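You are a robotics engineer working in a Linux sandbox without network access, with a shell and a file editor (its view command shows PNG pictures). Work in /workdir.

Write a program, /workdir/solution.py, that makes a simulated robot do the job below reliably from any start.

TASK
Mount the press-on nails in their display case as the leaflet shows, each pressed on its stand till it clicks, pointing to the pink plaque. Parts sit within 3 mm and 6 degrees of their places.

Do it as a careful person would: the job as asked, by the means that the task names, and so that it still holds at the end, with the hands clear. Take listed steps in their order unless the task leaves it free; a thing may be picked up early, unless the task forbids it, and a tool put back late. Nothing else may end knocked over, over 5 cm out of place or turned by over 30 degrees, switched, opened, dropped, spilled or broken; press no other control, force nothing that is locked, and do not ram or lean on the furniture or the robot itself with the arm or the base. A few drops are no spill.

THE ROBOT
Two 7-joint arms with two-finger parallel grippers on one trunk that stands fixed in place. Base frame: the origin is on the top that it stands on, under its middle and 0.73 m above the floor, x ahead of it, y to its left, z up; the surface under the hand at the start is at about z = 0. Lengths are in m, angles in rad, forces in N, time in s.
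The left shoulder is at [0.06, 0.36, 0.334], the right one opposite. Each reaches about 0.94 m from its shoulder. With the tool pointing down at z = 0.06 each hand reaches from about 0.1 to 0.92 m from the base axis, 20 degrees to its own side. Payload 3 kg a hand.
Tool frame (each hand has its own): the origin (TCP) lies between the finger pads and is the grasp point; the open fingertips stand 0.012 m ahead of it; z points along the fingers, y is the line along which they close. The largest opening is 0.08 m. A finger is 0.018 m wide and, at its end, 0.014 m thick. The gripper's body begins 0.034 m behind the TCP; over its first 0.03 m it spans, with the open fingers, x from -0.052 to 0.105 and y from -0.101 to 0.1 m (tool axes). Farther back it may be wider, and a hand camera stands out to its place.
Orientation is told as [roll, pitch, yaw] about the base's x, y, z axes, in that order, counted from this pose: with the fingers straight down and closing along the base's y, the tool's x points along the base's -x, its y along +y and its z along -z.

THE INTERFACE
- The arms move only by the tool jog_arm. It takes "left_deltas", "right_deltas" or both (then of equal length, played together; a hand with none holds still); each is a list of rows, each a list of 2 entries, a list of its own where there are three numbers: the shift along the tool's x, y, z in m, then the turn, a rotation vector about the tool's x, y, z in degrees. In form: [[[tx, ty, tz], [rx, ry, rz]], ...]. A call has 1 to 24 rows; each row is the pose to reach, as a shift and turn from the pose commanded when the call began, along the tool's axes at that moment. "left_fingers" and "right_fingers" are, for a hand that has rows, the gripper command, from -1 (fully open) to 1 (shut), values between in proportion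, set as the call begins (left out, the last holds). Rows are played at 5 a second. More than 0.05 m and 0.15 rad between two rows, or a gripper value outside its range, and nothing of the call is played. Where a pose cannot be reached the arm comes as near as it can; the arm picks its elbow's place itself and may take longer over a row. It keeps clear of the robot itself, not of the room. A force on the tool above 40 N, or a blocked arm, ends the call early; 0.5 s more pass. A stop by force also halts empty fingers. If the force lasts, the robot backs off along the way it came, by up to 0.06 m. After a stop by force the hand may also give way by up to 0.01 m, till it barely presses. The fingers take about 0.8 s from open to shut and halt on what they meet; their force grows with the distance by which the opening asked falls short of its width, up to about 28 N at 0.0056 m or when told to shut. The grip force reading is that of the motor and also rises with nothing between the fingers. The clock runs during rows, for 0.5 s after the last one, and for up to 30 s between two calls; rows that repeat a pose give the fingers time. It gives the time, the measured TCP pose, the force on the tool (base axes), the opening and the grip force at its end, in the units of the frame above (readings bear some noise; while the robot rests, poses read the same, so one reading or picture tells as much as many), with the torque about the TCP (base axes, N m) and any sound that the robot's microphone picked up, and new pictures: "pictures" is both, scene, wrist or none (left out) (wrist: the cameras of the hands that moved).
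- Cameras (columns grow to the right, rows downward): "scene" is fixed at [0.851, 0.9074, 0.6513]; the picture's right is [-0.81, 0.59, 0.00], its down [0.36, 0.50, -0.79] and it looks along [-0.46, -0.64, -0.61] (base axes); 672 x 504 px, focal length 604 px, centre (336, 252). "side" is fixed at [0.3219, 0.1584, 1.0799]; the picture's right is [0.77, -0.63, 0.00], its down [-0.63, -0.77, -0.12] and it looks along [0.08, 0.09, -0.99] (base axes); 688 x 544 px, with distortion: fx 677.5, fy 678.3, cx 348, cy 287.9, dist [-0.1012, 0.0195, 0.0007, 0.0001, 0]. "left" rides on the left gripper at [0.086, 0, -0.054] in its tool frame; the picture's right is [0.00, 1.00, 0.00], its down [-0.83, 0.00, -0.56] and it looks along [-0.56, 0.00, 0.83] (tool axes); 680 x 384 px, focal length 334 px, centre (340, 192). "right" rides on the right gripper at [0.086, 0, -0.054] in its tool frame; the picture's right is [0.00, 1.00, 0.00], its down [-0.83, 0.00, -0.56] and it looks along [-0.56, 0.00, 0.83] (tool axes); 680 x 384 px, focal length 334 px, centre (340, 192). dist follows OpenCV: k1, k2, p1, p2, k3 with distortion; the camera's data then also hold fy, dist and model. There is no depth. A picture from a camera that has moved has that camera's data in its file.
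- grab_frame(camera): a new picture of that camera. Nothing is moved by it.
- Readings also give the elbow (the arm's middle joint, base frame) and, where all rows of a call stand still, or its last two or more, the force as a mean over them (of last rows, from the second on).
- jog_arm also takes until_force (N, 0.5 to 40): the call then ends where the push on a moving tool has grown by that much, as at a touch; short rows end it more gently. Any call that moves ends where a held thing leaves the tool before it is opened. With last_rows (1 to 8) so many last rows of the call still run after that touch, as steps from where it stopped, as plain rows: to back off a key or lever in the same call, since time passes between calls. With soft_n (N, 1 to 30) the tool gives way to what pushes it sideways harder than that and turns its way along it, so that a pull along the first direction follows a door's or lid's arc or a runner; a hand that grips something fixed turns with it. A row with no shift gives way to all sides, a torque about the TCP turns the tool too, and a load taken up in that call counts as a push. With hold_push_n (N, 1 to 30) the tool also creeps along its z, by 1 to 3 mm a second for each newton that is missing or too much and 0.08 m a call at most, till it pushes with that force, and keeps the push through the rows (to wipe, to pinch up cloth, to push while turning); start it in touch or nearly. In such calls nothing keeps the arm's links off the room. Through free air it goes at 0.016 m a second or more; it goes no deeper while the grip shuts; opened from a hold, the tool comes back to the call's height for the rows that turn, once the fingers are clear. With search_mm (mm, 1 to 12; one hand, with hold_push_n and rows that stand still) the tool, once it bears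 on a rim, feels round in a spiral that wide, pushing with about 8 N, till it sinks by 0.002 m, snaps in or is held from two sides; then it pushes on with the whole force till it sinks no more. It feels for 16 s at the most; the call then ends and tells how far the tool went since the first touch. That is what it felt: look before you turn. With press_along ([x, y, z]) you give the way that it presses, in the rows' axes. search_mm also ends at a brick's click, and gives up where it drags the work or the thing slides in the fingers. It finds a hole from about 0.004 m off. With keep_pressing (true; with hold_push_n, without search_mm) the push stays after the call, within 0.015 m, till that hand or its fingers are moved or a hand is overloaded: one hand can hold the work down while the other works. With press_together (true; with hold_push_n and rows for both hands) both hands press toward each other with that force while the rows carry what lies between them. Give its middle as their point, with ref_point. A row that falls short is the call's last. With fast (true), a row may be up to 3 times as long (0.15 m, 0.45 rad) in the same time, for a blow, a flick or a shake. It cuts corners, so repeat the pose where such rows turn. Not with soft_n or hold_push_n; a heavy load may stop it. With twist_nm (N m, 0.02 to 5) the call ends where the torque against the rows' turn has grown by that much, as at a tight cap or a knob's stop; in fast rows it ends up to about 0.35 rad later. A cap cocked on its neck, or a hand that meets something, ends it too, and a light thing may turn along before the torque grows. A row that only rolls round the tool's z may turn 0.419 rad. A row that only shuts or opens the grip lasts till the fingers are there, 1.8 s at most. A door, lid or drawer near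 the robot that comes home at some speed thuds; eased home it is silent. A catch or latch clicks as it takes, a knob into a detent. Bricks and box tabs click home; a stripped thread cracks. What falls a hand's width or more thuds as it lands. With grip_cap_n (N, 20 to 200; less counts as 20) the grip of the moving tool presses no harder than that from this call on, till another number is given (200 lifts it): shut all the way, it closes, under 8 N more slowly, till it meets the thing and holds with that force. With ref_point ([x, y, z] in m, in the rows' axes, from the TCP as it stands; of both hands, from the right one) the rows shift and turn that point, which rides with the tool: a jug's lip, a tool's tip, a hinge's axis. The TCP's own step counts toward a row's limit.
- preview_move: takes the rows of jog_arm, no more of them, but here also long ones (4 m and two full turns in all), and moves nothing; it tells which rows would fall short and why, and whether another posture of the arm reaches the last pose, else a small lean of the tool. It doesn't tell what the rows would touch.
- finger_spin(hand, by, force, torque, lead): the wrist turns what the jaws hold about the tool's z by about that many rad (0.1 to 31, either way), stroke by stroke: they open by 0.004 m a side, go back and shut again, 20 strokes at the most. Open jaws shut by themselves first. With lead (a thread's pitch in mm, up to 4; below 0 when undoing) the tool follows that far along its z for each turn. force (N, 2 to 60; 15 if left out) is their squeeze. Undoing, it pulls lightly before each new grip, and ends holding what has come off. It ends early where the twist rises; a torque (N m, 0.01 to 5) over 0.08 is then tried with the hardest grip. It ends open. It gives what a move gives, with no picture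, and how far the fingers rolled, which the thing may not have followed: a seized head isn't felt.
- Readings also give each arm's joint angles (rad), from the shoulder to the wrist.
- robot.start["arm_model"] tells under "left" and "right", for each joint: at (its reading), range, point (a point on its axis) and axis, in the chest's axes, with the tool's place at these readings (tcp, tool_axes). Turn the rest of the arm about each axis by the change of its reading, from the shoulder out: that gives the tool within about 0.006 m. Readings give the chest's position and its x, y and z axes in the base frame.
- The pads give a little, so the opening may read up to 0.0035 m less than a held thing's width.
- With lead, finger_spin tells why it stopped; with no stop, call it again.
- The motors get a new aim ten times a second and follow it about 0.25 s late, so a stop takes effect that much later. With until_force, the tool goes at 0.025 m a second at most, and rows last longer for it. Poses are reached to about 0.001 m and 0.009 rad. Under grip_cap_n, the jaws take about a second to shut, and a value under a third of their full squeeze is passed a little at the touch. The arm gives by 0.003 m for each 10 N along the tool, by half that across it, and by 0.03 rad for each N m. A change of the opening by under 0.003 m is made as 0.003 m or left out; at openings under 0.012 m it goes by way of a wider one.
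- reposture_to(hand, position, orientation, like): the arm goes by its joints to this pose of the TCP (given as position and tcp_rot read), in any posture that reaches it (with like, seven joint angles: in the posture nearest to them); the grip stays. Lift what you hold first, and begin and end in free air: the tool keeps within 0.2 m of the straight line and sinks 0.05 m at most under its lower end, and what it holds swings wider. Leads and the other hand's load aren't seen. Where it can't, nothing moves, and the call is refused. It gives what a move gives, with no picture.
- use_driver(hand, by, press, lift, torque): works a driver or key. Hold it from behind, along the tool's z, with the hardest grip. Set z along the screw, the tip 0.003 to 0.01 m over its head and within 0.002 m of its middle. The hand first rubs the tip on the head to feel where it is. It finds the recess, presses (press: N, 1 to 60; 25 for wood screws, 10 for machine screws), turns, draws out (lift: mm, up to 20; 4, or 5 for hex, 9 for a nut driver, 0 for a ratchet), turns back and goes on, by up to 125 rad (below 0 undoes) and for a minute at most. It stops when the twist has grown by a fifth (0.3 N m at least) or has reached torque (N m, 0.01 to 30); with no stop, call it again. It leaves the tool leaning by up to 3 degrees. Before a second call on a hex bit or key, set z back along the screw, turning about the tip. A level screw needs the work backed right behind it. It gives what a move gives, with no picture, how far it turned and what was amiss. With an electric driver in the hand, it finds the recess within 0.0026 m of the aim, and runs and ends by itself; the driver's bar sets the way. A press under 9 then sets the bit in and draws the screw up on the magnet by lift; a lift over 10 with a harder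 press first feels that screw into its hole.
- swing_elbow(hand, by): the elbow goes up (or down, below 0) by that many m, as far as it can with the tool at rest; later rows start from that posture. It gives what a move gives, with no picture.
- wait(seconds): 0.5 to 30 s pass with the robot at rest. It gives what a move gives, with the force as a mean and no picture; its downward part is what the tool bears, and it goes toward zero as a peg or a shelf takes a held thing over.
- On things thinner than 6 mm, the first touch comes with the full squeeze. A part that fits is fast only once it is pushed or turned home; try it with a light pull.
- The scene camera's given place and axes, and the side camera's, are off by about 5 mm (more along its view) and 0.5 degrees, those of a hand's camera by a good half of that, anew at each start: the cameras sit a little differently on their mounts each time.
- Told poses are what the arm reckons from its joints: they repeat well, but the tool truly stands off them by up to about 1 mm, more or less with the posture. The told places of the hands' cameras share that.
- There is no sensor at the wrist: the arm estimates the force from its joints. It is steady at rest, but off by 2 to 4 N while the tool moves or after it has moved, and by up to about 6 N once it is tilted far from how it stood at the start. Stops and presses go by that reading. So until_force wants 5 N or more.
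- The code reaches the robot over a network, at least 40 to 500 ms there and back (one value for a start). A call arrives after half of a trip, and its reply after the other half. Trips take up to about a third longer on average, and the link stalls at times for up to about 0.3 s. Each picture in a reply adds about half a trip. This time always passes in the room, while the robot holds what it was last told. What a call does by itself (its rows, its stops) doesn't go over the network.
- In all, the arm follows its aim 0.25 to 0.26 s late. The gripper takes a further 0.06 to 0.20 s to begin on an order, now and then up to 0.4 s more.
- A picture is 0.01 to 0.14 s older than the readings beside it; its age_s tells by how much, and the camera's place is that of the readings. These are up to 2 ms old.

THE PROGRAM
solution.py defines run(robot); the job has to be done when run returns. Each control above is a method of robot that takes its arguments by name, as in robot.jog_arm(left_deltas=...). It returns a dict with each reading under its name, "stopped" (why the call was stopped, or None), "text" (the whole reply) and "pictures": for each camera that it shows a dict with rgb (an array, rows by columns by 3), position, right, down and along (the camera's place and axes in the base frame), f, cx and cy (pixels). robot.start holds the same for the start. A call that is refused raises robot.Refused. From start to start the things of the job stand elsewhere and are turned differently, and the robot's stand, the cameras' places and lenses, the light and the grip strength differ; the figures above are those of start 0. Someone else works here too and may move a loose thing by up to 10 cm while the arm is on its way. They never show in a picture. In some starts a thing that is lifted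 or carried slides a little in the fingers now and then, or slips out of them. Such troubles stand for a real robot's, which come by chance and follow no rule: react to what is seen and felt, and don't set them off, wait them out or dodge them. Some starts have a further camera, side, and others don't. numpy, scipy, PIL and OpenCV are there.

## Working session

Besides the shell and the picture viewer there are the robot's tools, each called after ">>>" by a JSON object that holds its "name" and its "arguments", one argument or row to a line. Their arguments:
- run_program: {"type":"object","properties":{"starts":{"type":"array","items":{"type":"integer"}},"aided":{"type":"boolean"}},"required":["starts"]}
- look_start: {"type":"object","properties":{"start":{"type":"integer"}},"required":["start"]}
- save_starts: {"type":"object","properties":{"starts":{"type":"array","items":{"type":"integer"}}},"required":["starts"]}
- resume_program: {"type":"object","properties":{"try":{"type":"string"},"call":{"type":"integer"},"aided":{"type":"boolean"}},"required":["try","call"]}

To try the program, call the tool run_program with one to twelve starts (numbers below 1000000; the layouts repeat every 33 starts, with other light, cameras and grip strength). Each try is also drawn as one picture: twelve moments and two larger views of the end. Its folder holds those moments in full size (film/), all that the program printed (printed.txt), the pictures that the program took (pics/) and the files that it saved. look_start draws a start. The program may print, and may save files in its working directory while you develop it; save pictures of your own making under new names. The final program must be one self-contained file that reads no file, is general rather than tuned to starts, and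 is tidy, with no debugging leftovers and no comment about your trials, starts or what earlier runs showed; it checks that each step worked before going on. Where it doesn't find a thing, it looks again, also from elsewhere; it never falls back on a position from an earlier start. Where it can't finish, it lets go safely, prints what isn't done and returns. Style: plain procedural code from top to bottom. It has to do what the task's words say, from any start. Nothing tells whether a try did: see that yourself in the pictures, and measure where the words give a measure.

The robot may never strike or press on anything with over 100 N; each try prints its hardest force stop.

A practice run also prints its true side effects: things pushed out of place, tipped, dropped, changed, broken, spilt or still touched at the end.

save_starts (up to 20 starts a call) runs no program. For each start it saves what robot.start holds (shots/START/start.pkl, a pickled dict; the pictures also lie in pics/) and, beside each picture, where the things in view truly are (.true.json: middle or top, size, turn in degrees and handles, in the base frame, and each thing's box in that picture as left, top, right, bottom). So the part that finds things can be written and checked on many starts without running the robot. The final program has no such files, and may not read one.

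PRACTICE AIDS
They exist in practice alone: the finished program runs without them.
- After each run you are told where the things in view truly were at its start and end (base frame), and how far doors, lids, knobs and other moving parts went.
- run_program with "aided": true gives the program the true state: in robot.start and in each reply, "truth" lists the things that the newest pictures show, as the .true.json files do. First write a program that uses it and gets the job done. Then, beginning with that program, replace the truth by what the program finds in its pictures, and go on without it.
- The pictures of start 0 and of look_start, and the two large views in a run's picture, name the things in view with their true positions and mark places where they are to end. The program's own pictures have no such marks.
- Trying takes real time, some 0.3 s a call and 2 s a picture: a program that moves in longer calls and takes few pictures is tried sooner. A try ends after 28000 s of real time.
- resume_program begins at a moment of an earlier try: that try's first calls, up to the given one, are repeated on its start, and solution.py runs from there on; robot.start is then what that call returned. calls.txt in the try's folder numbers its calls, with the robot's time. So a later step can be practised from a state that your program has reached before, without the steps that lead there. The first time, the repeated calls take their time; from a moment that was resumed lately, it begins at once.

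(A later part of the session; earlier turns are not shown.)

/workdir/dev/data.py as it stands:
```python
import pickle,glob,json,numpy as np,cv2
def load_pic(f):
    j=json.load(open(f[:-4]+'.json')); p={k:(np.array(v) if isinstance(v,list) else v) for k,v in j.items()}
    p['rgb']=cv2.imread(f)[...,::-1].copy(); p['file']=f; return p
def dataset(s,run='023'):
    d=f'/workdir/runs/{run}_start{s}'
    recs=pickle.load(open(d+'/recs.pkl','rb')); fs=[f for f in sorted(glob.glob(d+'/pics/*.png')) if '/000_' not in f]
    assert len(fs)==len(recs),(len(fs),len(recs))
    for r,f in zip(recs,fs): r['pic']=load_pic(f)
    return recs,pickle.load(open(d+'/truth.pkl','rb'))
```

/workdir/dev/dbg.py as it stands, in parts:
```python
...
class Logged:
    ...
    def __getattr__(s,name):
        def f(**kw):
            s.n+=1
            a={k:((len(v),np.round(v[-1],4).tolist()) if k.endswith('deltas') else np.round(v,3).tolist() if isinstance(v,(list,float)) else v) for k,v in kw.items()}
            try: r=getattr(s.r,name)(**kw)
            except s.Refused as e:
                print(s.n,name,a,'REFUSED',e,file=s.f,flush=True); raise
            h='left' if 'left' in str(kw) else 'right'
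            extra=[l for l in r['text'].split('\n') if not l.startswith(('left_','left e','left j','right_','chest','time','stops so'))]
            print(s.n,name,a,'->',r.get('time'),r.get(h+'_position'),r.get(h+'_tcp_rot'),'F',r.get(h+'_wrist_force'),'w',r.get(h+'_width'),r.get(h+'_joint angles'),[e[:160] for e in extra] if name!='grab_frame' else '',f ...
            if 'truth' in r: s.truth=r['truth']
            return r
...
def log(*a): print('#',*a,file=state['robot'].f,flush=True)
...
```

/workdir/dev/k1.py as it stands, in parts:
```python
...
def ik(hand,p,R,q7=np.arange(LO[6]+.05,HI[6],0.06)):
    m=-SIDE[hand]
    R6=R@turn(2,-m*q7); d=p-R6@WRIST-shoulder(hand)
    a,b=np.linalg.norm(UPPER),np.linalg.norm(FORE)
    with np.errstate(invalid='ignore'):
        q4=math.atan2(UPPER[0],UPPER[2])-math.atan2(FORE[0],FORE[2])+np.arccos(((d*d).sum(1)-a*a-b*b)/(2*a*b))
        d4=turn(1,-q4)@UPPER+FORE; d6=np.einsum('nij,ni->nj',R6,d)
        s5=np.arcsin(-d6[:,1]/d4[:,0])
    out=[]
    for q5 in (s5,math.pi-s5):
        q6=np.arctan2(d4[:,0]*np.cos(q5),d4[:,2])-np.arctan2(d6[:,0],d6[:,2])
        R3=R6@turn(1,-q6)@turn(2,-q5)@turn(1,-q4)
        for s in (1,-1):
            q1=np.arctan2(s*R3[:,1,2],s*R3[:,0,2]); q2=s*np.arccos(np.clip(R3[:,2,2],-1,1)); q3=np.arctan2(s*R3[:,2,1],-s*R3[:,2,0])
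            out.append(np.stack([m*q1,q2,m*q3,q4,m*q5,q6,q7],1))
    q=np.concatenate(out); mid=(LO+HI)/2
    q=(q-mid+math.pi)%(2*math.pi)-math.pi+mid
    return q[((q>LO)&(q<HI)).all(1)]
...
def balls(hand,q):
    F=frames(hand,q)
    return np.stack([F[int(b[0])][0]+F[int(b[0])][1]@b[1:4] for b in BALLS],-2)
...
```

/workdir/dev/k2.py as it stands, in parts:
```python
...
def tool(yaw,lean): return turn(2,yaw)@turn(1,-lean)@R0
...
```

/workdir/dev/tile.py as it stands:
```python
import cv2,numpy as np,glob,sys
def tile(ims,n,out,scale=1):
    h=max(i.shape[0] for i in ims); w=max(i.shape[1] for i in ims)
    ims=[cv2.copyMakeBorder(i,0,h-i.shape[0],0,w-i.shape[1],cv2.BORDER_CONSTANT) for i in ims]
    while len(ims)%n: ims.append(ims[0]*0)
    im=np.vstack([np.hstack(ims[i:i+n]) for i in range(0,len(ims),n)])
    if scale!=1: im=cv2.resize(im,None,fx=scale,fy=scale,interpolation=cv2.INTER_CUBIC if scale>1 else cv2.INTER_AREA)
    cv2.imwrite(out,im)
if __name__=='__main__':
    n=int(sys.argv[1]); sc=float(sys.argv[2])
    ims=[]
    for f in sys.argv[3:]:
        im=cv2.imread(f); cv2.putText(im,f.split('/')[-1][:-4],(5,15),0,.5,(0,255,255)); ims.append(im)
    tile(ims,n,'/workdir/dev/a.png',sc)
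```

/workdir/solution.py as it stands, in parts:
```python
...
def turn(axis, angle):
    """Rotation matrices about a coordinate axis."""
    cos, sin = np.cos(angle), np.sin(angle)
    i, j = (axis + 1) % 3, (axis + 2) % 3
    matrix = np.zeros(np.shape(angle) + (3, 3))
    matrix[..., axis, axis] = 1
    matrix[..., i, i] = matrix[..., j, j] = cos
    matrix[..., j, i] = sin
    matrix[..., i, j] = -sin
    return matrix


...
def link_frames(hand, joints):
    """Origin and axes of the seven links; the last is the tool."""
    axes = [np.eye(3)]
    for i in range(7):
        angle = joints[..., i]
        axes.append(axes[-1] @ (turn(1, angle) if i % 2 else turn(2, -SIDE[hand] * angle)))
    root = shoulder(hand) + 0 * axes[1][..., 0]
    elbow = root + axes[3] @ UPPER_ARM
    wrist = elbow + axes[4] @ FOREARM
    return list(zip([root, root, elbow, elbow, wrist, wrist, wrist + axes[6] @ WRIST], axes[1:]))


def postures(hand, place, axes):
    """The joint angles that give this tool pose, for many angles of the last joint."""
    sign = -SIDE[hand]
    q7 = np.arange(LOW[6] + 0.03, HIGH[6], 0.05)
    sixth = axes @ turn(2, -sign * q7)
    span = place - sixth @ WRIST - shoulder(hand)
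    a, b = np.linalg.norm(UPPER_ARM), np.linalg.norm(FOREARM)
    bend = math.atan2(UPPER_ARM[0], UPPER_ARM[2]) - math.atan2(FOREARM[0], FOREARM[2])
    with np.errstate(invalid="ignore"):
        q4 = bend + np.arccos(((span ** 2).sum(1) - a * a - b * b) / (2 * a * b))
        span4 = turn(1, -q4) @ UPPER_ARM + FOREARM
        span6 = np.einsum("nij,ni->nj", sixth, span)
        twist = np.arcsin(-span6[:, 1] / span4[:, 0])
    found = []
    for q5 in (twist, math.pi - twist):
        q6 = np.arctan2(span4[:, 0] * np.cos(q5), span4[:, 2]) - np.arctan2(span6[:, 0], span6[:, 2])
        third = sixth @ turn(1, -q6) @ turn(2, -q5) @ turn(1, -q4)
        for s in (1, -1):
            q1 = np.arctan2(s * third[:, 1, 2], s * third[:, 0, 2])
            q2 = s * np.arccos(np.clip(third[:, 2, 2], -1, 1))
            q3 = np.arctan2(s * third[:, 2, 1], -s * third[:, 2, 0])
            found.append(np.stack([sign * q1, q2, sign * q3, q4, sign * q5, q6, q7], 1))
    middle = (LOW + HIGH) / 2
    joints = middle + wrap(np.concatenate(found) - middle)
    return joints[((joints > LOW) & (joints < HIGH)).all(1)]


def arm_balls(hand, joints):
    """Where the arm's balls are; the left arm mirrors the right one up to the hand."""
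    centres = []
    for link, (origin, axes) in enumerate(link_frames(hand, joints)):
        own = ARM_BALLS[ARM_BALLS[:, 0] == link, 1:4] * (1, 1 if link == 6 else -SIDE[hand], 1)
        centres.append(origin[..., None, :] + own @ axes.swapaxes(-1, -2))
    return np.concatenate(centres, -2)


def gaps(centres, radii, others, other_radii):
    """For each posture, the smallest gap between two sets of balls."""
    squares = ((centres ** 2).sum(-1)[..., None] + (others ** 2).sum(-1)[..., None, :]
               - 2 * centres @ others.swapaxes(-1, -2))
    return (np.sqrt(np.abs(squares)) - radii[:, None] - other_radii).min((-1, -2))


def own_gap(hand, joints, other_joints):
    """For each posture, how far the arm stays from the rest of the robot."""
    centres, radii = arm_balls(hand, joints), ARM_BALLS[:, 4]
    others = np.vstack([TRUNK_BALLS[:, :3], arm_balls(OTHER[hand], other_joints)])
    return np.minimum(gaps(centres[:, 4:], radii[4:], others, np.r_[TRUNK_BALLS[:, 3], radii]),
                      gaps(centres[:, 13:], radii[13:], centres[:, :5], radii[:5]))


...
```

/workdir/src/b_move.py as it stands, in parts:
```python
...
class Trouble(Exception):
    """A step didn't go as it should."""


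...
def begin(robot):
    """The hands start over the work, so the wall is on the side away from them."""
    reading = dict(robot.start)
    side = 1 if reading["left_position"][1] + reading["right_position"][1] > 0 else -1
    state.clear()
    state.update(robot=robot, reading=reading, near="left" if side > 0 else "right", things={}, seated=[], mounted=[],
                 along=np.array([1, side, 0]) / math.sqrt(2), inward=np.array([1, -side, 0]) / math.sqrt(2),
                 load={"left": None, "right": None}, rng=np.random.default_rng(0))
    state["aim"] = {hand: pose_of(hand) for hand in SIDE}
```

View /workdir/dev/a.png

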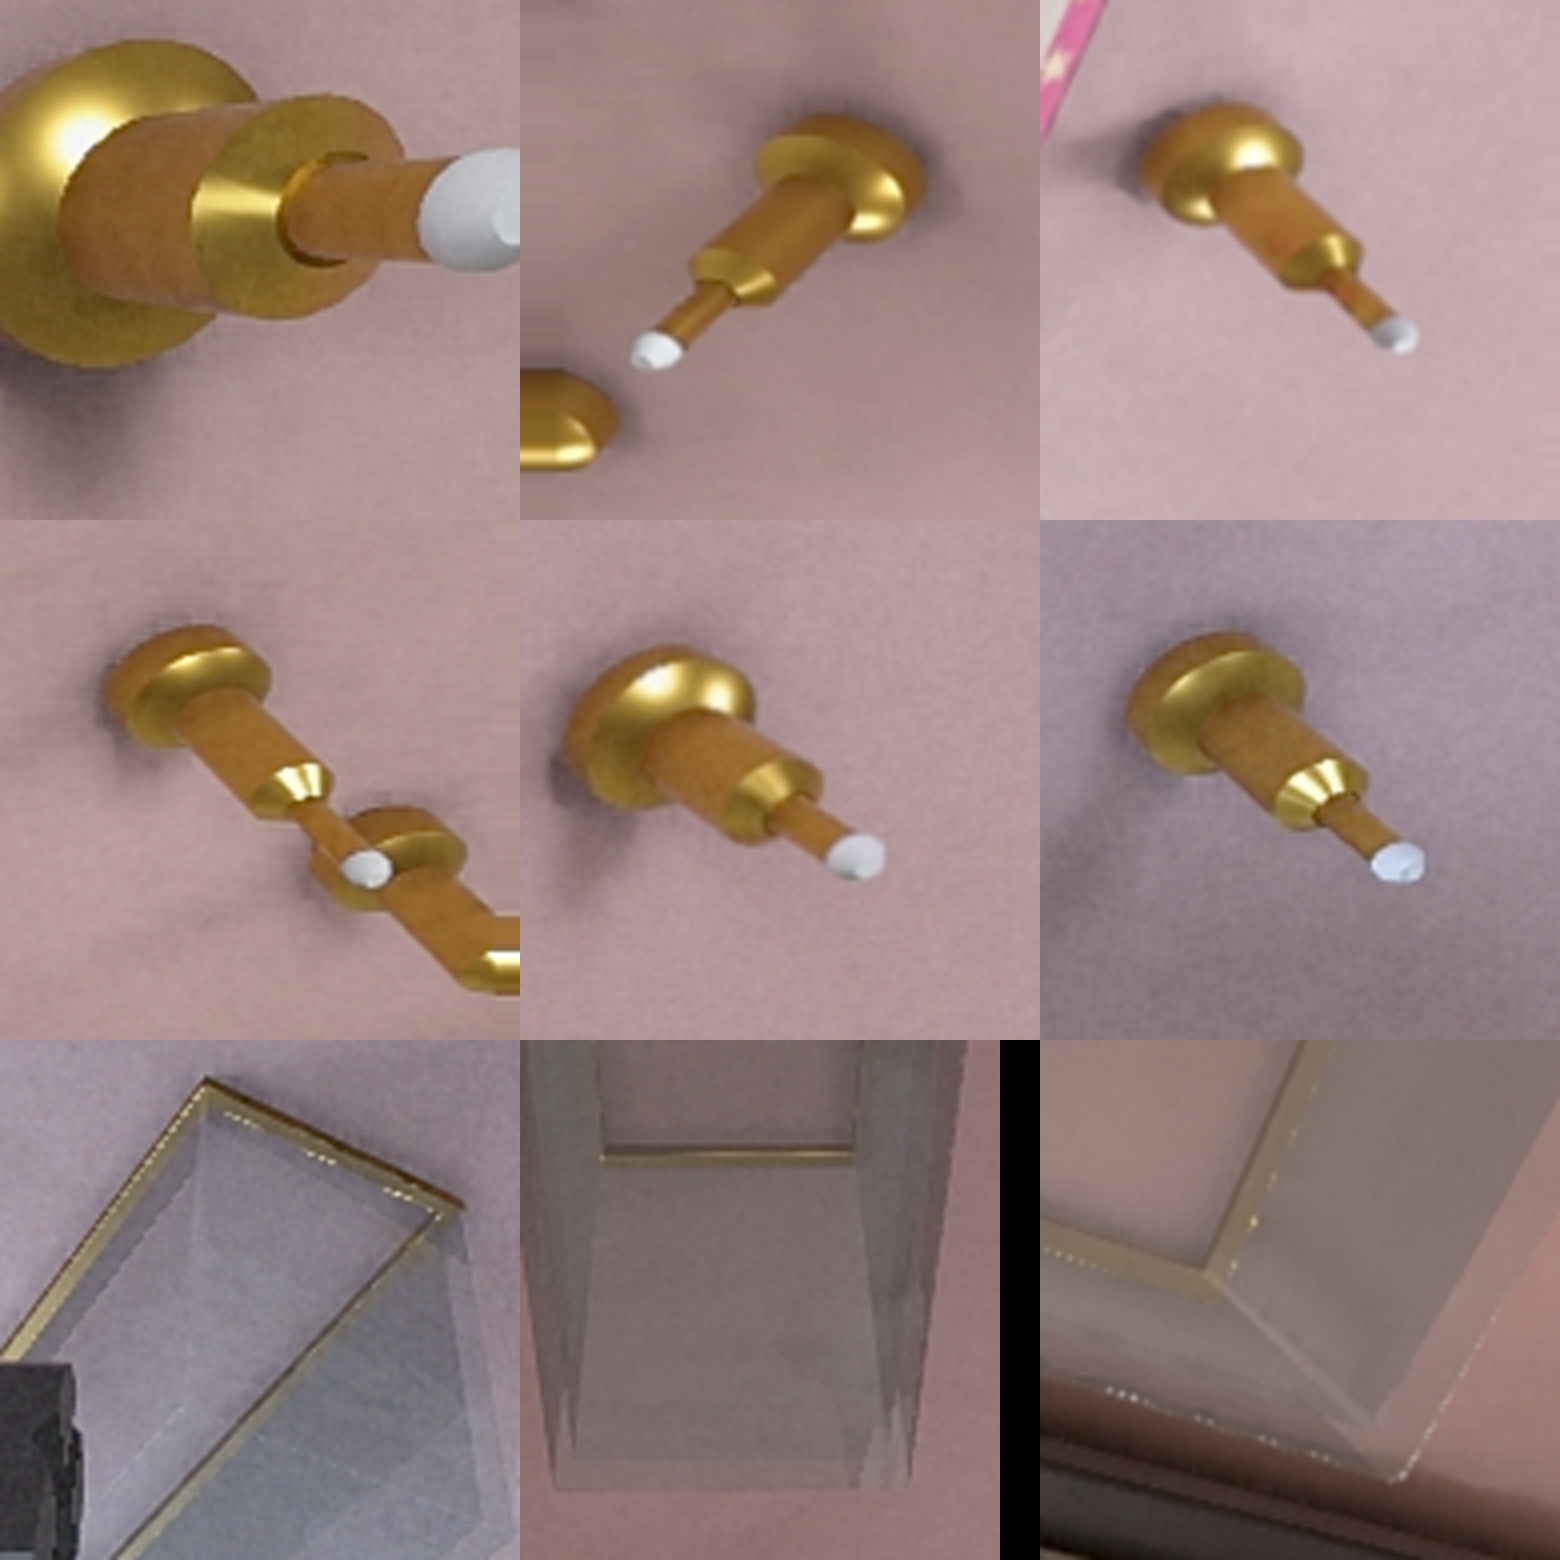

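```bash
cd /workdir; mkdir -p old; cp -r src old/src_ctx2
rm src/*; cat > src/a_arm.py <<'E'
"""Mounts the press-on nails in their display case: five stands, five nails, then the cover."""
import math

import cv2
import numpy as np
from scipy.sparse.csgraph import dijkstra
from scipy.spatial.transform import Rotation

state = {}


class Trouble(Exception):
    """A step didn't go as it should."""


# ---------------------------------------------------------------- poses, as 4 x 4 matrices

def turn(axis, angle):
    """Rotation matrices about a coordinate axis."""
    cos, sin = np.cos(angle), np.sin(angle)
    i, j = (axis + 1) % 3, (axis + 2) % 3
    matrix = np.zeros(np.shape(angle) + (3, 3))
    matrix[..., axis, axis] = 1
    matrix[..., i, i] = matrix[..., j, j] = cos
    matrix[..., j, i] = sin
    matrix[..., i, j] = -sin
    return matrix


def pose_from(place, axes):
    pose = np.eye(4)
    pose[:3, :3], pose[:3, 3] = axes, place
    return pose


def at(x=0.0, y=0.0, z=0.0, yaw=0.0, pitch=0.0, roll=0.0):
    return pose_from((x, y, z), turn(2, yaw) @ turn(1, pitch) @ turn(0, roll))


def nudge(change):
    """The pose for a shift and a rotation vector."""
    return pose_from(change[:3], Rotation.from_rotvec(change[3:]).as_matrix())


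def between(start, end):
    """The shift and rotation vector from one pose to another, in the axes of the first."""
    change = inverse(start) @ end
    return np.r_[change[:3, 3], Rotation.from_matrix(change[:3, :3]).as_rotvec()]


def inverse(pose):
    return pose_from(-pose[:3, 3] @ pose[:3, :3], pose[:3, :3].T)


def placed(pose, points):
    return np.asarray(points) @ pose[:3, :3].T + pose[:3, 3]


def yaw_of(pose):
    return math.atan2(pose[1, 0], pose[0, 0])


def apart(first, second):
    """The distance between two poses, seen from above."""
    return np.linalg.norm(first[:2, 3] - second[:2, 3])


def wrap(angle):
    return (angle + math.pi) % (2 * math.pi) - math.pi


# ---------------------------------------------------------------- the robot

SIDE = {"left": 1, "right": -1}
OTHER = {"left": "right", "right": "left"}
LOW = np.array([-2.862, -1.728, -2.862, 0.105, -2.862, -0.576, -3.648])
HIGH = np.array([2.862, 1.728, 2.862, 3.037, 2.862, 3.124, 2.077])
UPPER_ARM = np.array([0.0825, 0, 0.316])
FOREARM = np.array([-0.0825, 0, 0.384])
WRIST = np.array([-0.088, 0, 0.2072])
DOWNWARD = at(pitch=math.pi)
CAMERA = at(0.086, 0, -0.054, pitch=-0.594) @ at(yaw=math.pi / 2)

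# Balls that fill an arm: link, place in the link's axes, radius.
ARM_BALLS = np.array(
    [[0, 0, 0.07, 0, 0.06], [0, 0, -0.07, 0, 0.06], [0, 0, 0, -0.08, 0.06], [1, 0, 0, 0.08, 0.065],
     [1, 0, 0, 0.16, 0.058], [2, -0.065, 0, -0.08, 0.058], [2, 0, 0.05, 0, 0.06], [2, 0, -0.05, 0, 0.06],
     [3, -0.05, 0, 0.06, 0.06], [3, -0.0825, 0, 0.12, 0.058], [3, -0.0825, 0, 0.18, 0.058],
     [4, 0, 0.06, -0.15, 0.04], [4, 0, 0.085, -0.08, 0.035], [4, 0, 0.08, 0, 0.05], [4, 0, 0, 0, 0.052],
     [5, -0.045, 0, 0, 0.048], [5, -0.088, 0, -0.035, 0.048], [5, -0.088, 0, 0.02, 0.048],
     [6, 0, 0, -0.125, 0.046], [6, 0, 0.06, -0.125, 0.032], [6, -0.034, 0, -0.052, 0.02],
     [6, -0.034, 0, -0.075, 0.02], [6, 0.05, 0, -0.09, 0.022], [6, 0.09, 0, -0.06, 0.025]]
    + [[6, 0, y, -0.072, 0.03] for y in np.linspace(-0.07, 0.07, 5)]
    + [[6, 0, y, -0.052, 0.018] for y in np.linspace(-0.083, 0.083, 7)])
# Balls that fill the arms' feet and the mast between them: place, radius.
TRUNK_BALLS = np.array(
    [[x, 0.36 * side, z, radius] for side in (1, -1) for x, z, radius in
     ((0.06, 0.03, 0.075), (0.06, 0.09, 0.068), (0.06, 0.16, 0.06), (0.06, 0.22, 0.06), (-0.02, 0.04, 0.09))]
    + [[0.02 - 0.2 * z, 0, z, 0.015] for z in np.arange(0.1, 1.1, 0.035)])


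def shoulder(hand):
    return np.array([0.06, 0.36 * SIDE[hand], 0.334])


def link_frames(hand, joints):
    """Origin and axes of the seven links; the last is the tool."""
    axes = [np.eye(3)]
    for i in range(7):
        angle = joints[..., i]
        axes.append(axes[-1] @ (turn(1, angle) if i % 2 else turn(2, -SIDE[hand] * angle)))
    root = shoulder(hand) + 0 * axes[1][..., 0]
    elbow = root + axes[3] @ UPPER_ARM
    wrist = elbow + axes[4] @ FOREARM
    return list(zip([root, root, elbow, elbow, wrist, wrist, wrist + axes[6] @ WRIST], axes[1:]))


def postures(hand, tool):
    """The joint angles that give this tool pose, for many angles of the last joint."""
    sign = -SIDE[hand]
    q7 = np.arange(LOW[6] + 0.03, HIGH[6], 0.05)
    sixth = tool[:3, :3] @ turn(2, -sign * q7)
    span = tool[:3, 3] - sixth @ WRIST - shoulder(hand)
    a, b = np.linalg.norm(UPPER_ARM), np.linalg.norm(FOREARM)
    bend = math.atan2(UPPER_ARM[0], UPPER_ARM[2]) - math.atan2(FOREARM[0], FOREARM[2])
    with np.errstate(invalid="ignore"):
        q4 = bend + np.arccos(((span ** 2).sum(1) - a * a - b * b) / (2 * a * b))
        span4 = turn(1, -q4) @ UPPER_ARM + FOREARM
        span6 = np.einsum("nij,ni->nj", sixth, span)
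        twist = np.arcsin(-span6[:, 1] / span4[:, 0])
    found = []
    for q5 in (twist, math.pi - twist):
        q6 = np.arctan2(span4[:, 0] * np.cos(q5), span4[:, 2]) - np.arctan2(span6[:, 0], span6[:, 2])
        third = sixth @ turn(1, -q6) @ turn(2, -q5) @ turn(1, -q4)
        for s in (1, -1):
            q1 = np.arctan2(s * third[:, 1, 2], s * third[:, 0, 2])
            q2 = s * np.arccos(np.clip(third[:, 2, 2], -1, 1))
            q3 = np.arctan2(s * third[:, 2, 1], -s * third[:, 2, 0])
            found.append(np.stack([sign * q1, q2, sign * q3, q4, sign * q5, q6, q7], 1))
    middle = (LOW + HIGH) / 2
    joints = middle + wrap(np.concatenate(found) - middle)
    return joints[((joints > LOW) & (joints < HIGH)).all(1)]


def arm_balls(hand, joints):
    """Where the arm's balls are; the left arm mirrors the right one up to the hand."""
    centres = []
    for link, (origin, axes) in enumerate(link_frames(hand, joints)):
        own = ARM_BALLS[ARM_BALLS[:, 0] == link, 1:4] * (1, 1 if link == 6 else -SIDE[hand], 1)
        centres.append(origin[..., None, :] + own @ axes.swapaxes(-1, -2))
    return np.concatenate(centres, -2)


def gaps(centres, radii, others, other_radii):
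    """For each posture, the smallest gap between two sets of balls."""
    squares = ((centres ** 2).sum(-1)[..., None] + (others ** 2).sum(-1)[..., None, :]
               - 2 * centres @ others.swapaxes(-1, -2))
    return (np.sqrt(np.abs(squares)) - radii[:, None] - other_radii).min((-1, -2))


def own_gap(hand, joints, other_joints):
    """For each posture, how far the arm stays from the rest of the robot."""
    centres, radii = arm_balls(hand, joints), ARM_BALLS[:, 4]
    others = np.vstack([TRUNK_BALLS[:, :3], arm_balls(OTHER[hand], other_joints)])
    return np.minimum(gaps(centres[:, 4:], radii[4:], others, np.r_[TRUNK_BALLS[:, 3], radii]),
                      gaps(centres[:, 13:], radii[13:], centres[:, :5], radii[:5]))


def joints_of(hand):
    return np.array(state["reading"][hand + "_joint angles"])


def tool_of(hand):
    roll, pitch, yaw = state["reading"][hand + "_tcp_rot"]
    return at(*state["reading"][hand + "_position"], yaw, pitch, roll) @ DOWNWARD


def width_of(hand):
    return state["reading"][hand + "_width"]
E
python3 - <<'E'
import sys; sys.path.insert(0,'dev')
exec(open('src/a_arm.py').read())
from data import *
recs,T=dataset(35)
for r in recs[:3]+recs[8:10]:
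    p=r['pic']; tool=pose_from(*r['pose']); cam=pose_from(p['position'],np.stack([p['right'],p['down'],p['along']],1))
    print(between(tool@CAMERA,cam).round(5), p['position'],p['right'],p['age_s'])
E
grep -n "tcp_rot\|position" runs/023_start35/calls.txt | head -3; head -c 1500 runs/023_start35/log.txt
```

```text
[-0.00016 -0.00196 -0.0009  -0.00351 -0.00227  0.00014] [ 0.4284 -0.5323  0.4406] [-0.4967  0.8678 -0.0023] 0.031
[-0.00034 -0.00145 -0.0006  -0.00351 -0.00155  0.0019 ] [ 0.6066 -0.3557  0.4402] [-0.8652  0.5013 -0.0024] 0.052
[-0.00027 -0.00148 -0.00069 -0.00409  0.00239  0.00373] [ 0.4097 -0.1587  0.4406] [-1.0e+00 -4.0e-04 -3.4e-03] 0.046
[-0.00047 -0.00156 -0.0008  -0.00283 -0.00064  0.00029] [ 0.3427 -0.3886  0.1129] [-0.7063  0.7079 -0.0034] 0.055
[-0.00054 -0.00139 -0.00064 -0.00319 -0.00093  0.0005 ] [ 0.3227 -0.4967  0.1983] [-0.7061  0.7082 -0.0036] 0.048
1 jog_arm {'left_deltas': (2, [[0.0, 0.0, -0.0158], [0.0, 0.0, 0.0]])} -> 1.1 [0.5564, -0.0613, 0.3403] [0.0, 0.0, 0.0] F [1.6, -0.1, -1.2] w 0.0801 [0.656, 0.311, 0.056, 1.632, -0.017, 1.199, 0.716] []
2 jog_arm {'right_deltas': (5, [[0.0, 0.0, -0.0774], [0.0, 0.0, 0.0]])} -> 3.0 [0.4082, -0.4394, 0.3395] [0.0, 0.0, 0.0] F [-0.4, 1.0, -0.5] w 0.0801 [-0.288, -0.607, 0.058, 2.63, 0.037, 1.117, -0.257] ["right joints allow a turn about the tool's z of: [3.316, -4.363]"]
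3 reposture_to {'hand': 'left', 'position': [0.518, -0.134, 0.328], 'like': [0.811, 0.392, 0.025, 1.544, -0.043, 1.206, 0.583], 'orientation': [0.026, -0.017, -0.266]} -> 4.8 [0.5177, -0.1338, 0.3277] [0.03, -0.018, -0.27] F [1.7, -2.7, -2.0] w 0.0801 [0.824, 0.393, 0.009, 1.541, -0.04, 1.208, 0.578] []
4 reposture_to {'hand': 'left', 'position': [0.407, -0.07, 0.379], 'like': [0.864, -0.017, 0.049, 1.966, -0.07, 1.192, 0.162], 'orientation': [0.065, -0.01, -0.777]} -> 6.5 [0.4063, -0.0707, 0.3793] [0.066, -0.009, -0.777] F [0.4, -0.6, -2.6] w 0.0801 [0.826, -0.016, 0.089, 1.965, -0.072, 1.192, 0.164] []
5 reposture_to {'hand': 'left', 'position': [0.324, 0.32, 0.331], 'like': [0.15, -0.95, 0.0, 2.85, 0.0, 1.25, -0.6], 'orientation': [-0.005, 0.007, -0.75]} -> 9.0 [0.324, 0.3206, 0.331] [-0.001, 0.007, -0.752] F [2.2, -1.4, -0.8] w 0.0801 [0.155, -0.953, -0.005, 2.854, -0.007, 1.25, -0.597] []
6 reposture_to {'hand': 'right', 'position': [0.466, -0.511, 0.347], 'like': [-0.161, -0.087, -0.019, 2.118, -0.37, 1.5
```

```bash
cd /workdir; python3 - <<'E'
import sys; sys.path.insert(0,'dev')
exec(open('src/a_arm.py').read())
from data import *
np.set_printoptions(suppress=True,linewidth=200)
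for s in range(33,45):
  recs,T=dataset(s)
  for h in SIDE:
    B=[]
    for r in recs:
      if r['hand']!=h: continue
      p=r['pic']; tool=pose_from(*r['pose']); cam=pose_from(p['position'],np.stack([p['right'],p['down'],p['along']],1))
      B.append(between(tool@CAMERA,cam)*1000)
    if B: print(s,h[0],len(B),np.mean(B,0).round(1),np.std(B,0).round(1))
E
```

```text
33 l 11 [ 0.1 -0.4  0.5 -3.   0.6 -0.9] [0.2 0.1 0.1 0.9 1.1 0.8]
33 r 7 [-0.2 -1.4 -0.7 -3.2 -0.3 -1.6] [0.2 0.1 0.2 0.6 0.5 0.5]
34 l 15 [ 0.1 -0.4  0.5 -3.6 -0.2  1.5] [0.1 0.2 0.1 0.6 0.6 0.8]
34 r 5 [-0.3 -1.5 -0.6 -4.1 -0.6  1.1] [0.2 0.1 0.1 0.4 0.2 0.3]
35 l 4 [ 0.1 -0.3  0.6 -2.9 -0.3  0.7] [0.1 0.1 0.2 0.9 0.9 0.7]
35 r 18 [-0.3 -1.5 -0.7 -3.2 -0.7  0.7] [0.2 0.2 0.2 0.7 1.2 1.2]
36 l 21 [ 0.  -0.4  0.5 -3.5  0.9 -0.6] [0.2 0.3 0.1 1.1 1.2 1. ]
37 l 13 [ 0.1 -0.4  0.5 -3.7 -0.1 -0.3] [0.2 0.3 0.1 1.1 0.8 1.3]
37 r 4 [-0.2 -1.4 -0.7 -3.3  0.4  0.2] [0.1 0.1 0.2 0.5 0.1 0.5]
38 l 12 [ 0.1 -0.4  0.6 -3.  -0.4 -0.6] [0.1 0.1 0.2 0.8 0.7 0.8]
38 r 8 [-0.3 -1.4 -0.7 -3.6  1.  -0.5] [0.2 0.1 0.1 0.6 1.  1.1]
39 l 13 [ 0.  -0.5  0.6 -3.8  1.4 -0.1] [0.4 0.1 0.2 1.5 0.9 1.5]
39 r 7 [-0.3 -1.6 -0.6 -3.6  0.1 -0.9] [0.2 0.2 0.1 1.3 1.3 0.9]
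40 l 19 [ 0.  -0.4  0.5 -2.8  0.6 -1.1] [0.2 0.2 0.1 1.1 0.8 0.8]
40 r 1 [ 0.1 -1.4 -0.9 -2.6  0.8 -0. ] [0. 0. 0. 0. 0. 0.]
41 l 1 [ 0.1 -0.3  0.5 -1.5 -0.1 -0.8] [0. 0. 0. 0. 0. 0.]
41 r 20 [-0.2 -1.5 -0.8 -5.1  1.1 -0.3] [0.2 0.3 0.2 0.9 1.1 0.7]
42 l 1 [-0.3 -0.5  0.7 -4.   0.5 -0.5] [0. 0. 0. 0. 0. 0.]
42 r 20 [-0.2 -1.5 -0.6 -3.3 -0.2 -0.7] [0.4 0.3 0.2 0.7 1.  1.1]
43 l 20 [ 0.  -0.4  0.6 -3.1  0.5 -0.6] [0.2 0.2 0.1 0.8 0.9 1.3]
43 r 1 [-0.1 -1.5 -0.9 -2.5 -0.5 -0.1] [0. 0. 0. 0. 0. 0.]
44 l 1 [ 0.1 -0.3  0.3 -3.6  0.7 -3. ] [0. 0. 0. 0. 0. 0.]
44 r 21 [-0.2 -1.5 -0.7 -3.2  0.8 -0.9] [0.2 0.2 0.2 0.9 1.  1.2]
```

```bash
cd /workdir; cat > src/b_things.py <<'E'


# ---------------------------------------------------------------- the things

NAILS = ("red", "blue", "white", "purple", "green")  # as in the leaflet, from the left behind the plaque
NAIL_WIDTHS = dict(zip(NAILS, (0.018, 0.015, 0.016, 0.015, 0.014)))
PITCH = 0.038
PLINTH = 0.014
RIB_TOP = 0.030


def box(length, width, bottom, top, y=0.0):
    """Points along the long edges of a box."""
    return np.array([[x, y + side * width / 2, z] for x in np.linspace(-length / 2, length / 2, 9)
                     for side in (-1, 1) for z in (bottom, top)])


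def rings(*profile, x=0.0):
    """Points on circles round an upright axis, each given by radius and height."""
    return np.array([[x + radius * math.cos(angle), radius * math.sin(angle), z] for radius, z in profile
                     for angle in np.arange(0, 2 * math.pi, math.pi / 12)])


NAIL_PROFILE = np.array([[0.014, 0.012, 0.008, 0.002, -0.004, -0.008, -0.011, -0.013, -0.014],
                         [0.45, 0.8, 0.97, 1.0, 0.88, 0.68, 0.45, 0.22, 0.03],
                         [0.003, 0.003, 0.003, 0.003, 0.003, 0.0025, 0.002, 0.0015, 0.001]])
NAIL_ARCH = [0.0055]


def shell(width, first=0):
    """Points on a nail, which arches over its x and points along its -y."""
    return np.array([[across * share * width / 2, y, top - NAIL_ARCH[0] * (across * share) ** 2]
                     for y, share, top in NAIL_PROFILE.T[first:] for across in np.linspace(-1, 1, 9)])


def finger_pads(width):
    return [("dark", box(0.0176, 0.0076, -0.0056, 0.012, side * (width / 2 + 0.0038))) for side in (1, -1)]


# Each shape is a list of convex parts, from the bottom up, with their tints.
SHAPES = {
    "leaflet": [("white", np.vstack([box(0.42, 0.193, 0, 0), box(0.42, 0.04, 0.265, 0.265, 0.0765)]))],
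    "base": [("dark", box(0.226, 0.07, 0, PLINTH)), ("plaque", box(0.08, 0.007, PLINTH, PLINTH, -0.0315)),
             ("white", box(0.202, 0.046, PLINTH, 0.021))],
    "rack": [("wood", box(0.124, 0.16, 0, 0.01))],
    "cover": [("cover", box(0.21, 0.054, 0, 0.068))],
    "stand": [("gold", rings((0.011, 0), (0.011, 0.006))), ("gold", rings((0.006, 0.006), (0.006, 0.029), (0.003, 0.032))),
              ("gold", rings((0.0025, 0.032), (0.0025, 0.043))), ("white", rings((0.003, 0.043), (0.0012, 0.046)))],
    **{name: [(name, shell(width))] for name, width in NAIL_WIDTHS.items()}}
SHAPES["purple"].append(("white", shell(NAIL_WIDTHS["purple"], 5)))


def shape_of(name):
    return SHAPES[name.split()[0]]


def points_of(name):
    return np.vstack([points for _, points in shape_of(name)])


def seat(index):
    """Where a stand belongs, in the base's axes."""
    return at((index - 2) * PITCH, 0, PLINTH)
E
cat > src/d_see.py <<'E'


# ---------------------------------------------------------------- reading pictures

# A tint lies along a stretch of log(red / green), log(blue / green), and within a range of log brightness,
# all counted from the table top's: from, to, spread, darkest, lightest.
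TINTS = {"table": ((-0.025, 0.008), (0.05, -0.02), 0.024, -1.0, 1.5),
         "cover": ((-0.08, 0.012), (-0.14, 0.015), 0.022, -0.8, 0.2),
         "white": ((-0.2, -0.04), (-0.15, -0.085), 0.028, -0.55, 1.5),
         "dark": ((-0.22, 0.02), (-0.1, -0.03), 0.07, -5, -0.9),
         "wood": ((0.0, -0.3), (0.12, -0.5), 0.05, -1.4, 1),
         "gold": ((0.1, -0.8), (0.3, -1.5), 0.13, -2, 1),
         "plaque": ((0.2, 0.08), (0.65, 0.38), 0.06, -1.4, 1),
         "red": ((0.7, -0.05), (2.2, 0.4), 0.13, -2.2, 1),
         "blue": ((-0.35, 0.35), (-1.2, 1.0), 0.12, -2, 1),
         "purple": ((0.0, 0.35), (0.5, 1.2), 0.09, -2, 1),
         "green": ((-0.45, -0.15), (-1.7, -0.5), 0.1, -2, 1)}


def tint_maps(rgb, hand):
    """For each tint, how likely each pixel is to have it."""
    red, green, blue = np.log(cv2.GaussianBlur(rgb, (0, 0), 0.8) + 4).transpose(2, 0, 1)
    colour = np.stack([red - green, blue - green, (red + green + blue) / 3], -1)
    pink = (np.abs(colour[..., 0] + colour[..., 1] - 0.33) < 0.19) & (colour[..., 1] > -0.15) & (colour[..., 2] > 3.6)
    if pink.mean() > 0.06:
        state["table tint"][hand] = np.median(colour[pink], 0)
    colour -= state["table tint"][hand]
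    likely = {}
    for tint, (start, end, spread, darkest, lightest) in TINTS.items():
        stretch = np.float32(end) - np.float32(start)
        off = colour[..., :2] - np.float32(start)
        off -= (off @ stretch / (stretch @ stretch)).clip(0, 1)[..., None] * stretch
        misfit = (off ** 2).sum(-1) / spread ** 2 + ((colour[..., 2].clip(darkest, lightest) - colour[..., 2]) / 0.12) ** 2
        likely[tint] = (1 + misfit / 6) ** -4
    total = sum(likely.values()) + 0.004
    return {tint: value / total for tint, value in likely.items()}


def project(view, points):
    """The pixels of some points; far outside the picture for those behind the camera."""
    own = placed(inverse(view["camera"]), points)
    return view["centre"] + view["f"] * own[..., :2] / np.maximum(own[..., 2:], 0.01)


def sample(image, pixels):
    return cv2.remap(image, pixels.astype(np.float32), None, cv2.INTER_LINEAR)


def blank_out(view, points, margin=2):
    """Leave the part of a picture that these points span out of account."""
    ahead = points[placed(inverse(view["camera"]), points)[:, 2] > 0.012]
    if len(ahead) > 2:
        hull = cv2.convexHull(project(view, ahead).round().astype(np.int32))
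        cv2.fillConvexPoly(view["open"], hull, 0)
        cv2.polylines(view["open"], [hull], True, 0, 2 * margin)


def make_view(picture, hand):
    """A hand's picture with its camera's pose, its tints and the part that the robot doesn't hide."""
    rgb, tool, width = picture["rgb"].astype(np.float32), tool_of(hand), width_of(hand)
    view = {"rgb": rgb, "tool": tool, "width": width, "camera": tool @ state["mount"][hand], "f": picture["f"],
            "centre": np.array([picture["cx"], picture["cy"]]) - 0.5, "tints": tint_maps(rgb, hand),
            "open": np.ones(rgb.shape[:2], np.float32)}
    for side in (1, -1):
        tip = box(0.0176, 0.0146, -0.0056, 0.012, side * (width / 2 + 0.0073))
        root = np.vstack([box(0.021, 0.012, -0.0056, -0.0056, side * (width / 2 + 0.014)),
                          box(0.021, 0.016, -0.03, -0.03, side * (width / 2 + 0.02))])
        for points in (tip, root):
            blank_out(view, placed(tool, points))
    others = np.c_[arm_balls(OTHER[hand], joints_of(OTHER[hand])), ARM_BALLS[:, 4]]
    corners = np.vstack([rings((1, 0), (0.7, 0.7), (0.7, -0.7))[::2], [[0, 0, 1]]])
    for ball in np.vstack([TRUNK_BALLS, others]):
        blank_out(view, (ball[:3] + ball[3] * corners).clip((-9, -9, 0), 9))
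    blank_out(view, MAST_FOOT)
    blank_out(view, MAST_PLATE)
    return view


def outline(view, shape, pose):
    """Points on the shape's visible outline: in its own axes, their outward directions in the picture, their parts."""
    hulls = []
    for _, points in shape:
        pixels = project(view, placed(pose, points))
        corners = cv2.convexHull(pixels.astype(np.float32), returnPoints=False).ravel()
        corners = np.r_[corners, corners[0]]
        sides = np.diff(pixels[corners], axis=0)
        lengths = np.linalg.norm(sides, axis=1) + 1e-9
        hulls.append((points[corners], pixels[corners[:-1]], sides[:, ::-1] * (1, -1) / lengths[:, None], lengths))
    found = []
    for part, (points, _, normals, lengths) in enumerate(hulls):
        run = np.r_[0, np.cumsum(lengths.clip(0, 500))]
        marks = np.arange(0.5, run[-1], 1 + run[-1] / 300)
        own = np.stack([np.interp(marks, run, points[:, i]) for i in range(3)], 1)
        outward = normals[np.searchsorted(run, marks) - 1]
        pixels = project(view, placed(pose, own))
        shown = np.ones(len(own), bool)
        for other, (_, corners, sides, _) in enumerate(hulls):
            if other > part or (other < part and shape[other][0] == shape[part][0]):
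                shown &= (pixels @ sides.T - (corners * sides).sum(1)).max(1) > 1
        found.append(np.c_[own, outward, np.full(len(own), part)][shown])
    found = np.vstack(found)
    pixels = project(view, placed(pose, found[:, :3]))
    found = found[sample(view["open"], pixels[None])[0] > 0.99]
    return found[:, :3], found[:, 3:5], found[:, 5].astype(int)


def edges(view, shape, pose, reach):
    """How far outward from the shape's outline the picture's edges lie, in pixels, and how clear they are."""
    own, outward, parts = outline(view, shape, pose)
    if not len(own):
        return own, outward, np.zeros(0), np.zeros(0), np.zeros(0)
    steps = np.arange(-reach - 2, reach + 2.1, 0.5)
    lines = project(view, placed(pose, own))[:, None] + steps[:, None] * outward[:, None]
    tinted = np.choose(parts[:, None], [sample(view["tints"][tint], lines) for tint, _ in shape])
    usable = sample(view["open"], lines)
    drop = (tinted[:, :-8] + tinted[:, 1:-7] - tinted[:, 7:-1] - tinted[:, 8:]) / 2
    agreement = drop[:, 2 * reach].clip(0, 1)
    if reach > 2:
        drop = drop * usable[:, :-8] * usable[:, 8:] * (1 - 0.6 * (steps[4:-4] / reach) ** 2)
        drop = cv2.GaussianBlur(drop, (5, 1), 0)
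        return own, outward, steps[4:-4][drop.argmax(1)], drop.max(1).clip(0, 1), agreement
    colours = sample(view["rgb"], lines)
    contrast = colours[:, 3:5].mean(1) - colours[:, -5:-3].mean(1)
    slope = np.einsum("nsc,nc->ns", colours[:, 2:-4] - colours[:, 4:-2], contrast).clip(0) ** 2 + 1e-6
    clear = (np.linalg.norm(contrast, axis=1) / (colours.mean((1, 2)) + 10) / 0.5).clip(0, 1)
    return own, outward, slope @ steps[3:-3] / slope.sum(1), clear * (0.3 + 0.7 * agreement), agreement


def fit(views, shape, guess, spread, reaches=(12, 8, 5, 3, 3, 2, 2, 2)):
    """Lay a shape on its edges in the pictures; spread is how far it may shift and turn in its own axes.

    Gives the pose, and the share of the outline along which the pictures agree with it.
    """
    pose, spread = guess, np.array(spread) + 1e-7
    for reach in reaches:
        slopes, misses, weights, agreements = [], [], [], []
        for view in views:
            own, outward, miss, clear, agreement = edges(view, view.get("shape", shape), pose, reach)
            pixels = project(view, placed(pose, own))
            slopes.append(np.stack([((project(view, placed(pose @ nudge(1e-5 * axis), own)) - pixels) * outward).sum(1)
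                                    for axis in np.eye(6)], 1) / 1e-5)
            misses.append(miss)
            weights.append(clear)
            agreements.append(agreement)
        slopes, misses, weights = np.vstack(slopes) * spread, np.concatenate(misses), np.concatenate(weights)
        change, scale = np.zeros(6), reach
        for _ in range(8):
            trust = weights / (1 + ((misses - slopes @ change) / scale) ** 2) ** 2 / reach
            change = np.linalg.solve(slopes.T * trust @ slopes + np.eye(6),
                                     slopes.T * trust @ misses - between(guess, pose) / spread)
            scale = max(0.7 * scale, reach / 4)
        pose = pose @ nudge(change * spread)
    agreements = np.concatenate(agreements)
    return pose, agreements.sum() / (len(agreements) + 8)


def calibrate(hand, views):
    """Find from the fingers how the hand's camera sits on its mount."""
    own = [dict(view, camera=state["mount"][hand], shape=finger_pads(view["width"]), open=np.ones_like(view["open"]))
           for view in views]
    back = [dict(view, camera=np.eye(4), shape=[(tint, placed(inverse(view["camera"]), points))
                                               for tint, points in view["shape"]]) for view in own]
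    error, agreement = fit(back, None, np.eye(4), [0.003] * 3 + [0.004] * 3, (20, 12, 8, 5, 3, 3, 2, 2, 2))
    state["mount"][hand] = state["mount"][hand] @ inverse(error)
    return agreement
E
cat >> src/b_things.py <<'E'


MAST_FOOT = rings((0.042, 0), (0.042, 0.09))
MAST_PLATE = box(0.184, 0.052, 0.09, 0.104) - (0.018, 0, 0)
E
cat > dev/off.py <<'E'
# offline harness: program pieces + dataset views
import sys,glob,pickle,re,ast,time; sys.path.insert(0,'/workdir/dev')
for f in sorted(glob.glob('/workdir/src/*.py')): exec(compile(open(f).read(),f,'exec'))
from data import *
from tile import tile
np.set_printoptions(suppress=True,linewidth=200,precision=2)
TRUE={'nail display base':'base','clear cover':'cover','leaflet':'leaflet','nail drying block':'rack'}
def true_things(T):
    out={}; k=0
    for t in T:
        n=TRUE.get(t['name']) or (t['name'].split()[0] if 'tip' in t['name'] else None)
        if t['name']=='nail stand': n='stand %d'%k; k+=1
        if n: out[n]=at(*t['centre'][:2],t['centre'][2] if n in NAILS else t['foot_top_z'][0],math.radians(t['yaw']))
    return out
REST={True:[-1.3,-.1,0,2.3,0,.95,-.8],False:[.15,-.95,0,2.85,0,1.25,-.6]}
def setup(recs):
    near=recs[0]['near']; side=SIDE[near]
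    state.update(near=near,along=np.array([1,side,0])/2**.5,inward=np.array([1,-side,0])/2**.5,mount={h:CAMERA for h in SIDE},things={},seated=[],mounted=[])
    state['table tint']={h:np.float32([.22,.03,4.8]) for h in SIDE}
def view_of(r):
    h=r['hand']; tool=pose_from(*r['pose']) if isinstance(r['pose'],tuple) else r['pose']
    state['reading']={h+'_position':tool[:3,3],h+'_tcp_rot':Rotation.from_matrix((tool@DOWNWARD)[:3,:3]).as_euler('xyz'),h+'_width':r['width'],OTHER[h]+'_joint angles':REST[OTHER[h]==state['near']]}
    v=make_view(r['pic'],h); v['tag']=r['tag']; v['hand']=h; return v
COL=dict(table=(200,170,255),white=(255,255,255),dark=(40,40,40),plaque=(255,0,255),cover=(150,150,100),gold=(0,200,255),wood=(20,70,140),red=(0,0,255),blue=(255,0,0),green=(0,160,0),purple=(160,0,130))
def tint_pic(v): return (sum(v['tints'][k][...,None]*np.float32(c) for k,c in COL.items())*(.5+.5*v['open'][...,None])).astype('uint8')
def draw(v,items,box=None,z=1,gam=.7):
    im=(255*(v['rgb'][...,::-1]/255)**gam).astype('uint8')
    if box is None: box=(0,0,680,384)
    x0,y0,w,h=[int(b) for b in box]; im=cv2.copyMakeBorder(im,200,200,200,200,0)[y0+200:y0+200+h,x0+200:x0+200+w]
    im=cv2.resize(im,None,fx=z,fy=z,interpolation=cv2.INTER_CUBIC)
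    for shape,pose,*c in items:
        own,_,_=outline(v,shape,pose)
        for p in project(v,placed(pose,own)): cv2.circle(im,tuple(np.int32(((p-(x0,y0)+.5)*z-.5)*16)),int(8*z**.5),c[0] if c else (0,255,0),-1,cv2.LINE_AA,4)
    return im
def around(v,pose,w,h=None):
    h=h or w; c=project(v,pose[:3,3]).clip((-100+w/2,-100+h/2),(780-w/2,484-h/2)); return (c[0]-w/2,c[1]-h/2,w,h)
E
cd dev; cat > t1.py <<'E'
from off import *
ims=[]
for s,ks in ((33,(0,4)),(38,(2,7,8)),(40,(3,17,18)),(35,(12,))):
    recs,T=dataset(s); setup(recs)
    for k in ks:
        t=time.time(); v=view_of(recs[k]); ims.append(tint_pic(v)); print(time.time()-t)
tile(ims,3,'a.png',.9)
E
python3 t1.py
```

```text
0.14868927001953125
0.139876127243042
0.13322114944458008
0.13115501403808594
0.12728142738342285
0.12264370918273926
0.12479424476623535
0.12591242790222168
0.12455630302429199
```

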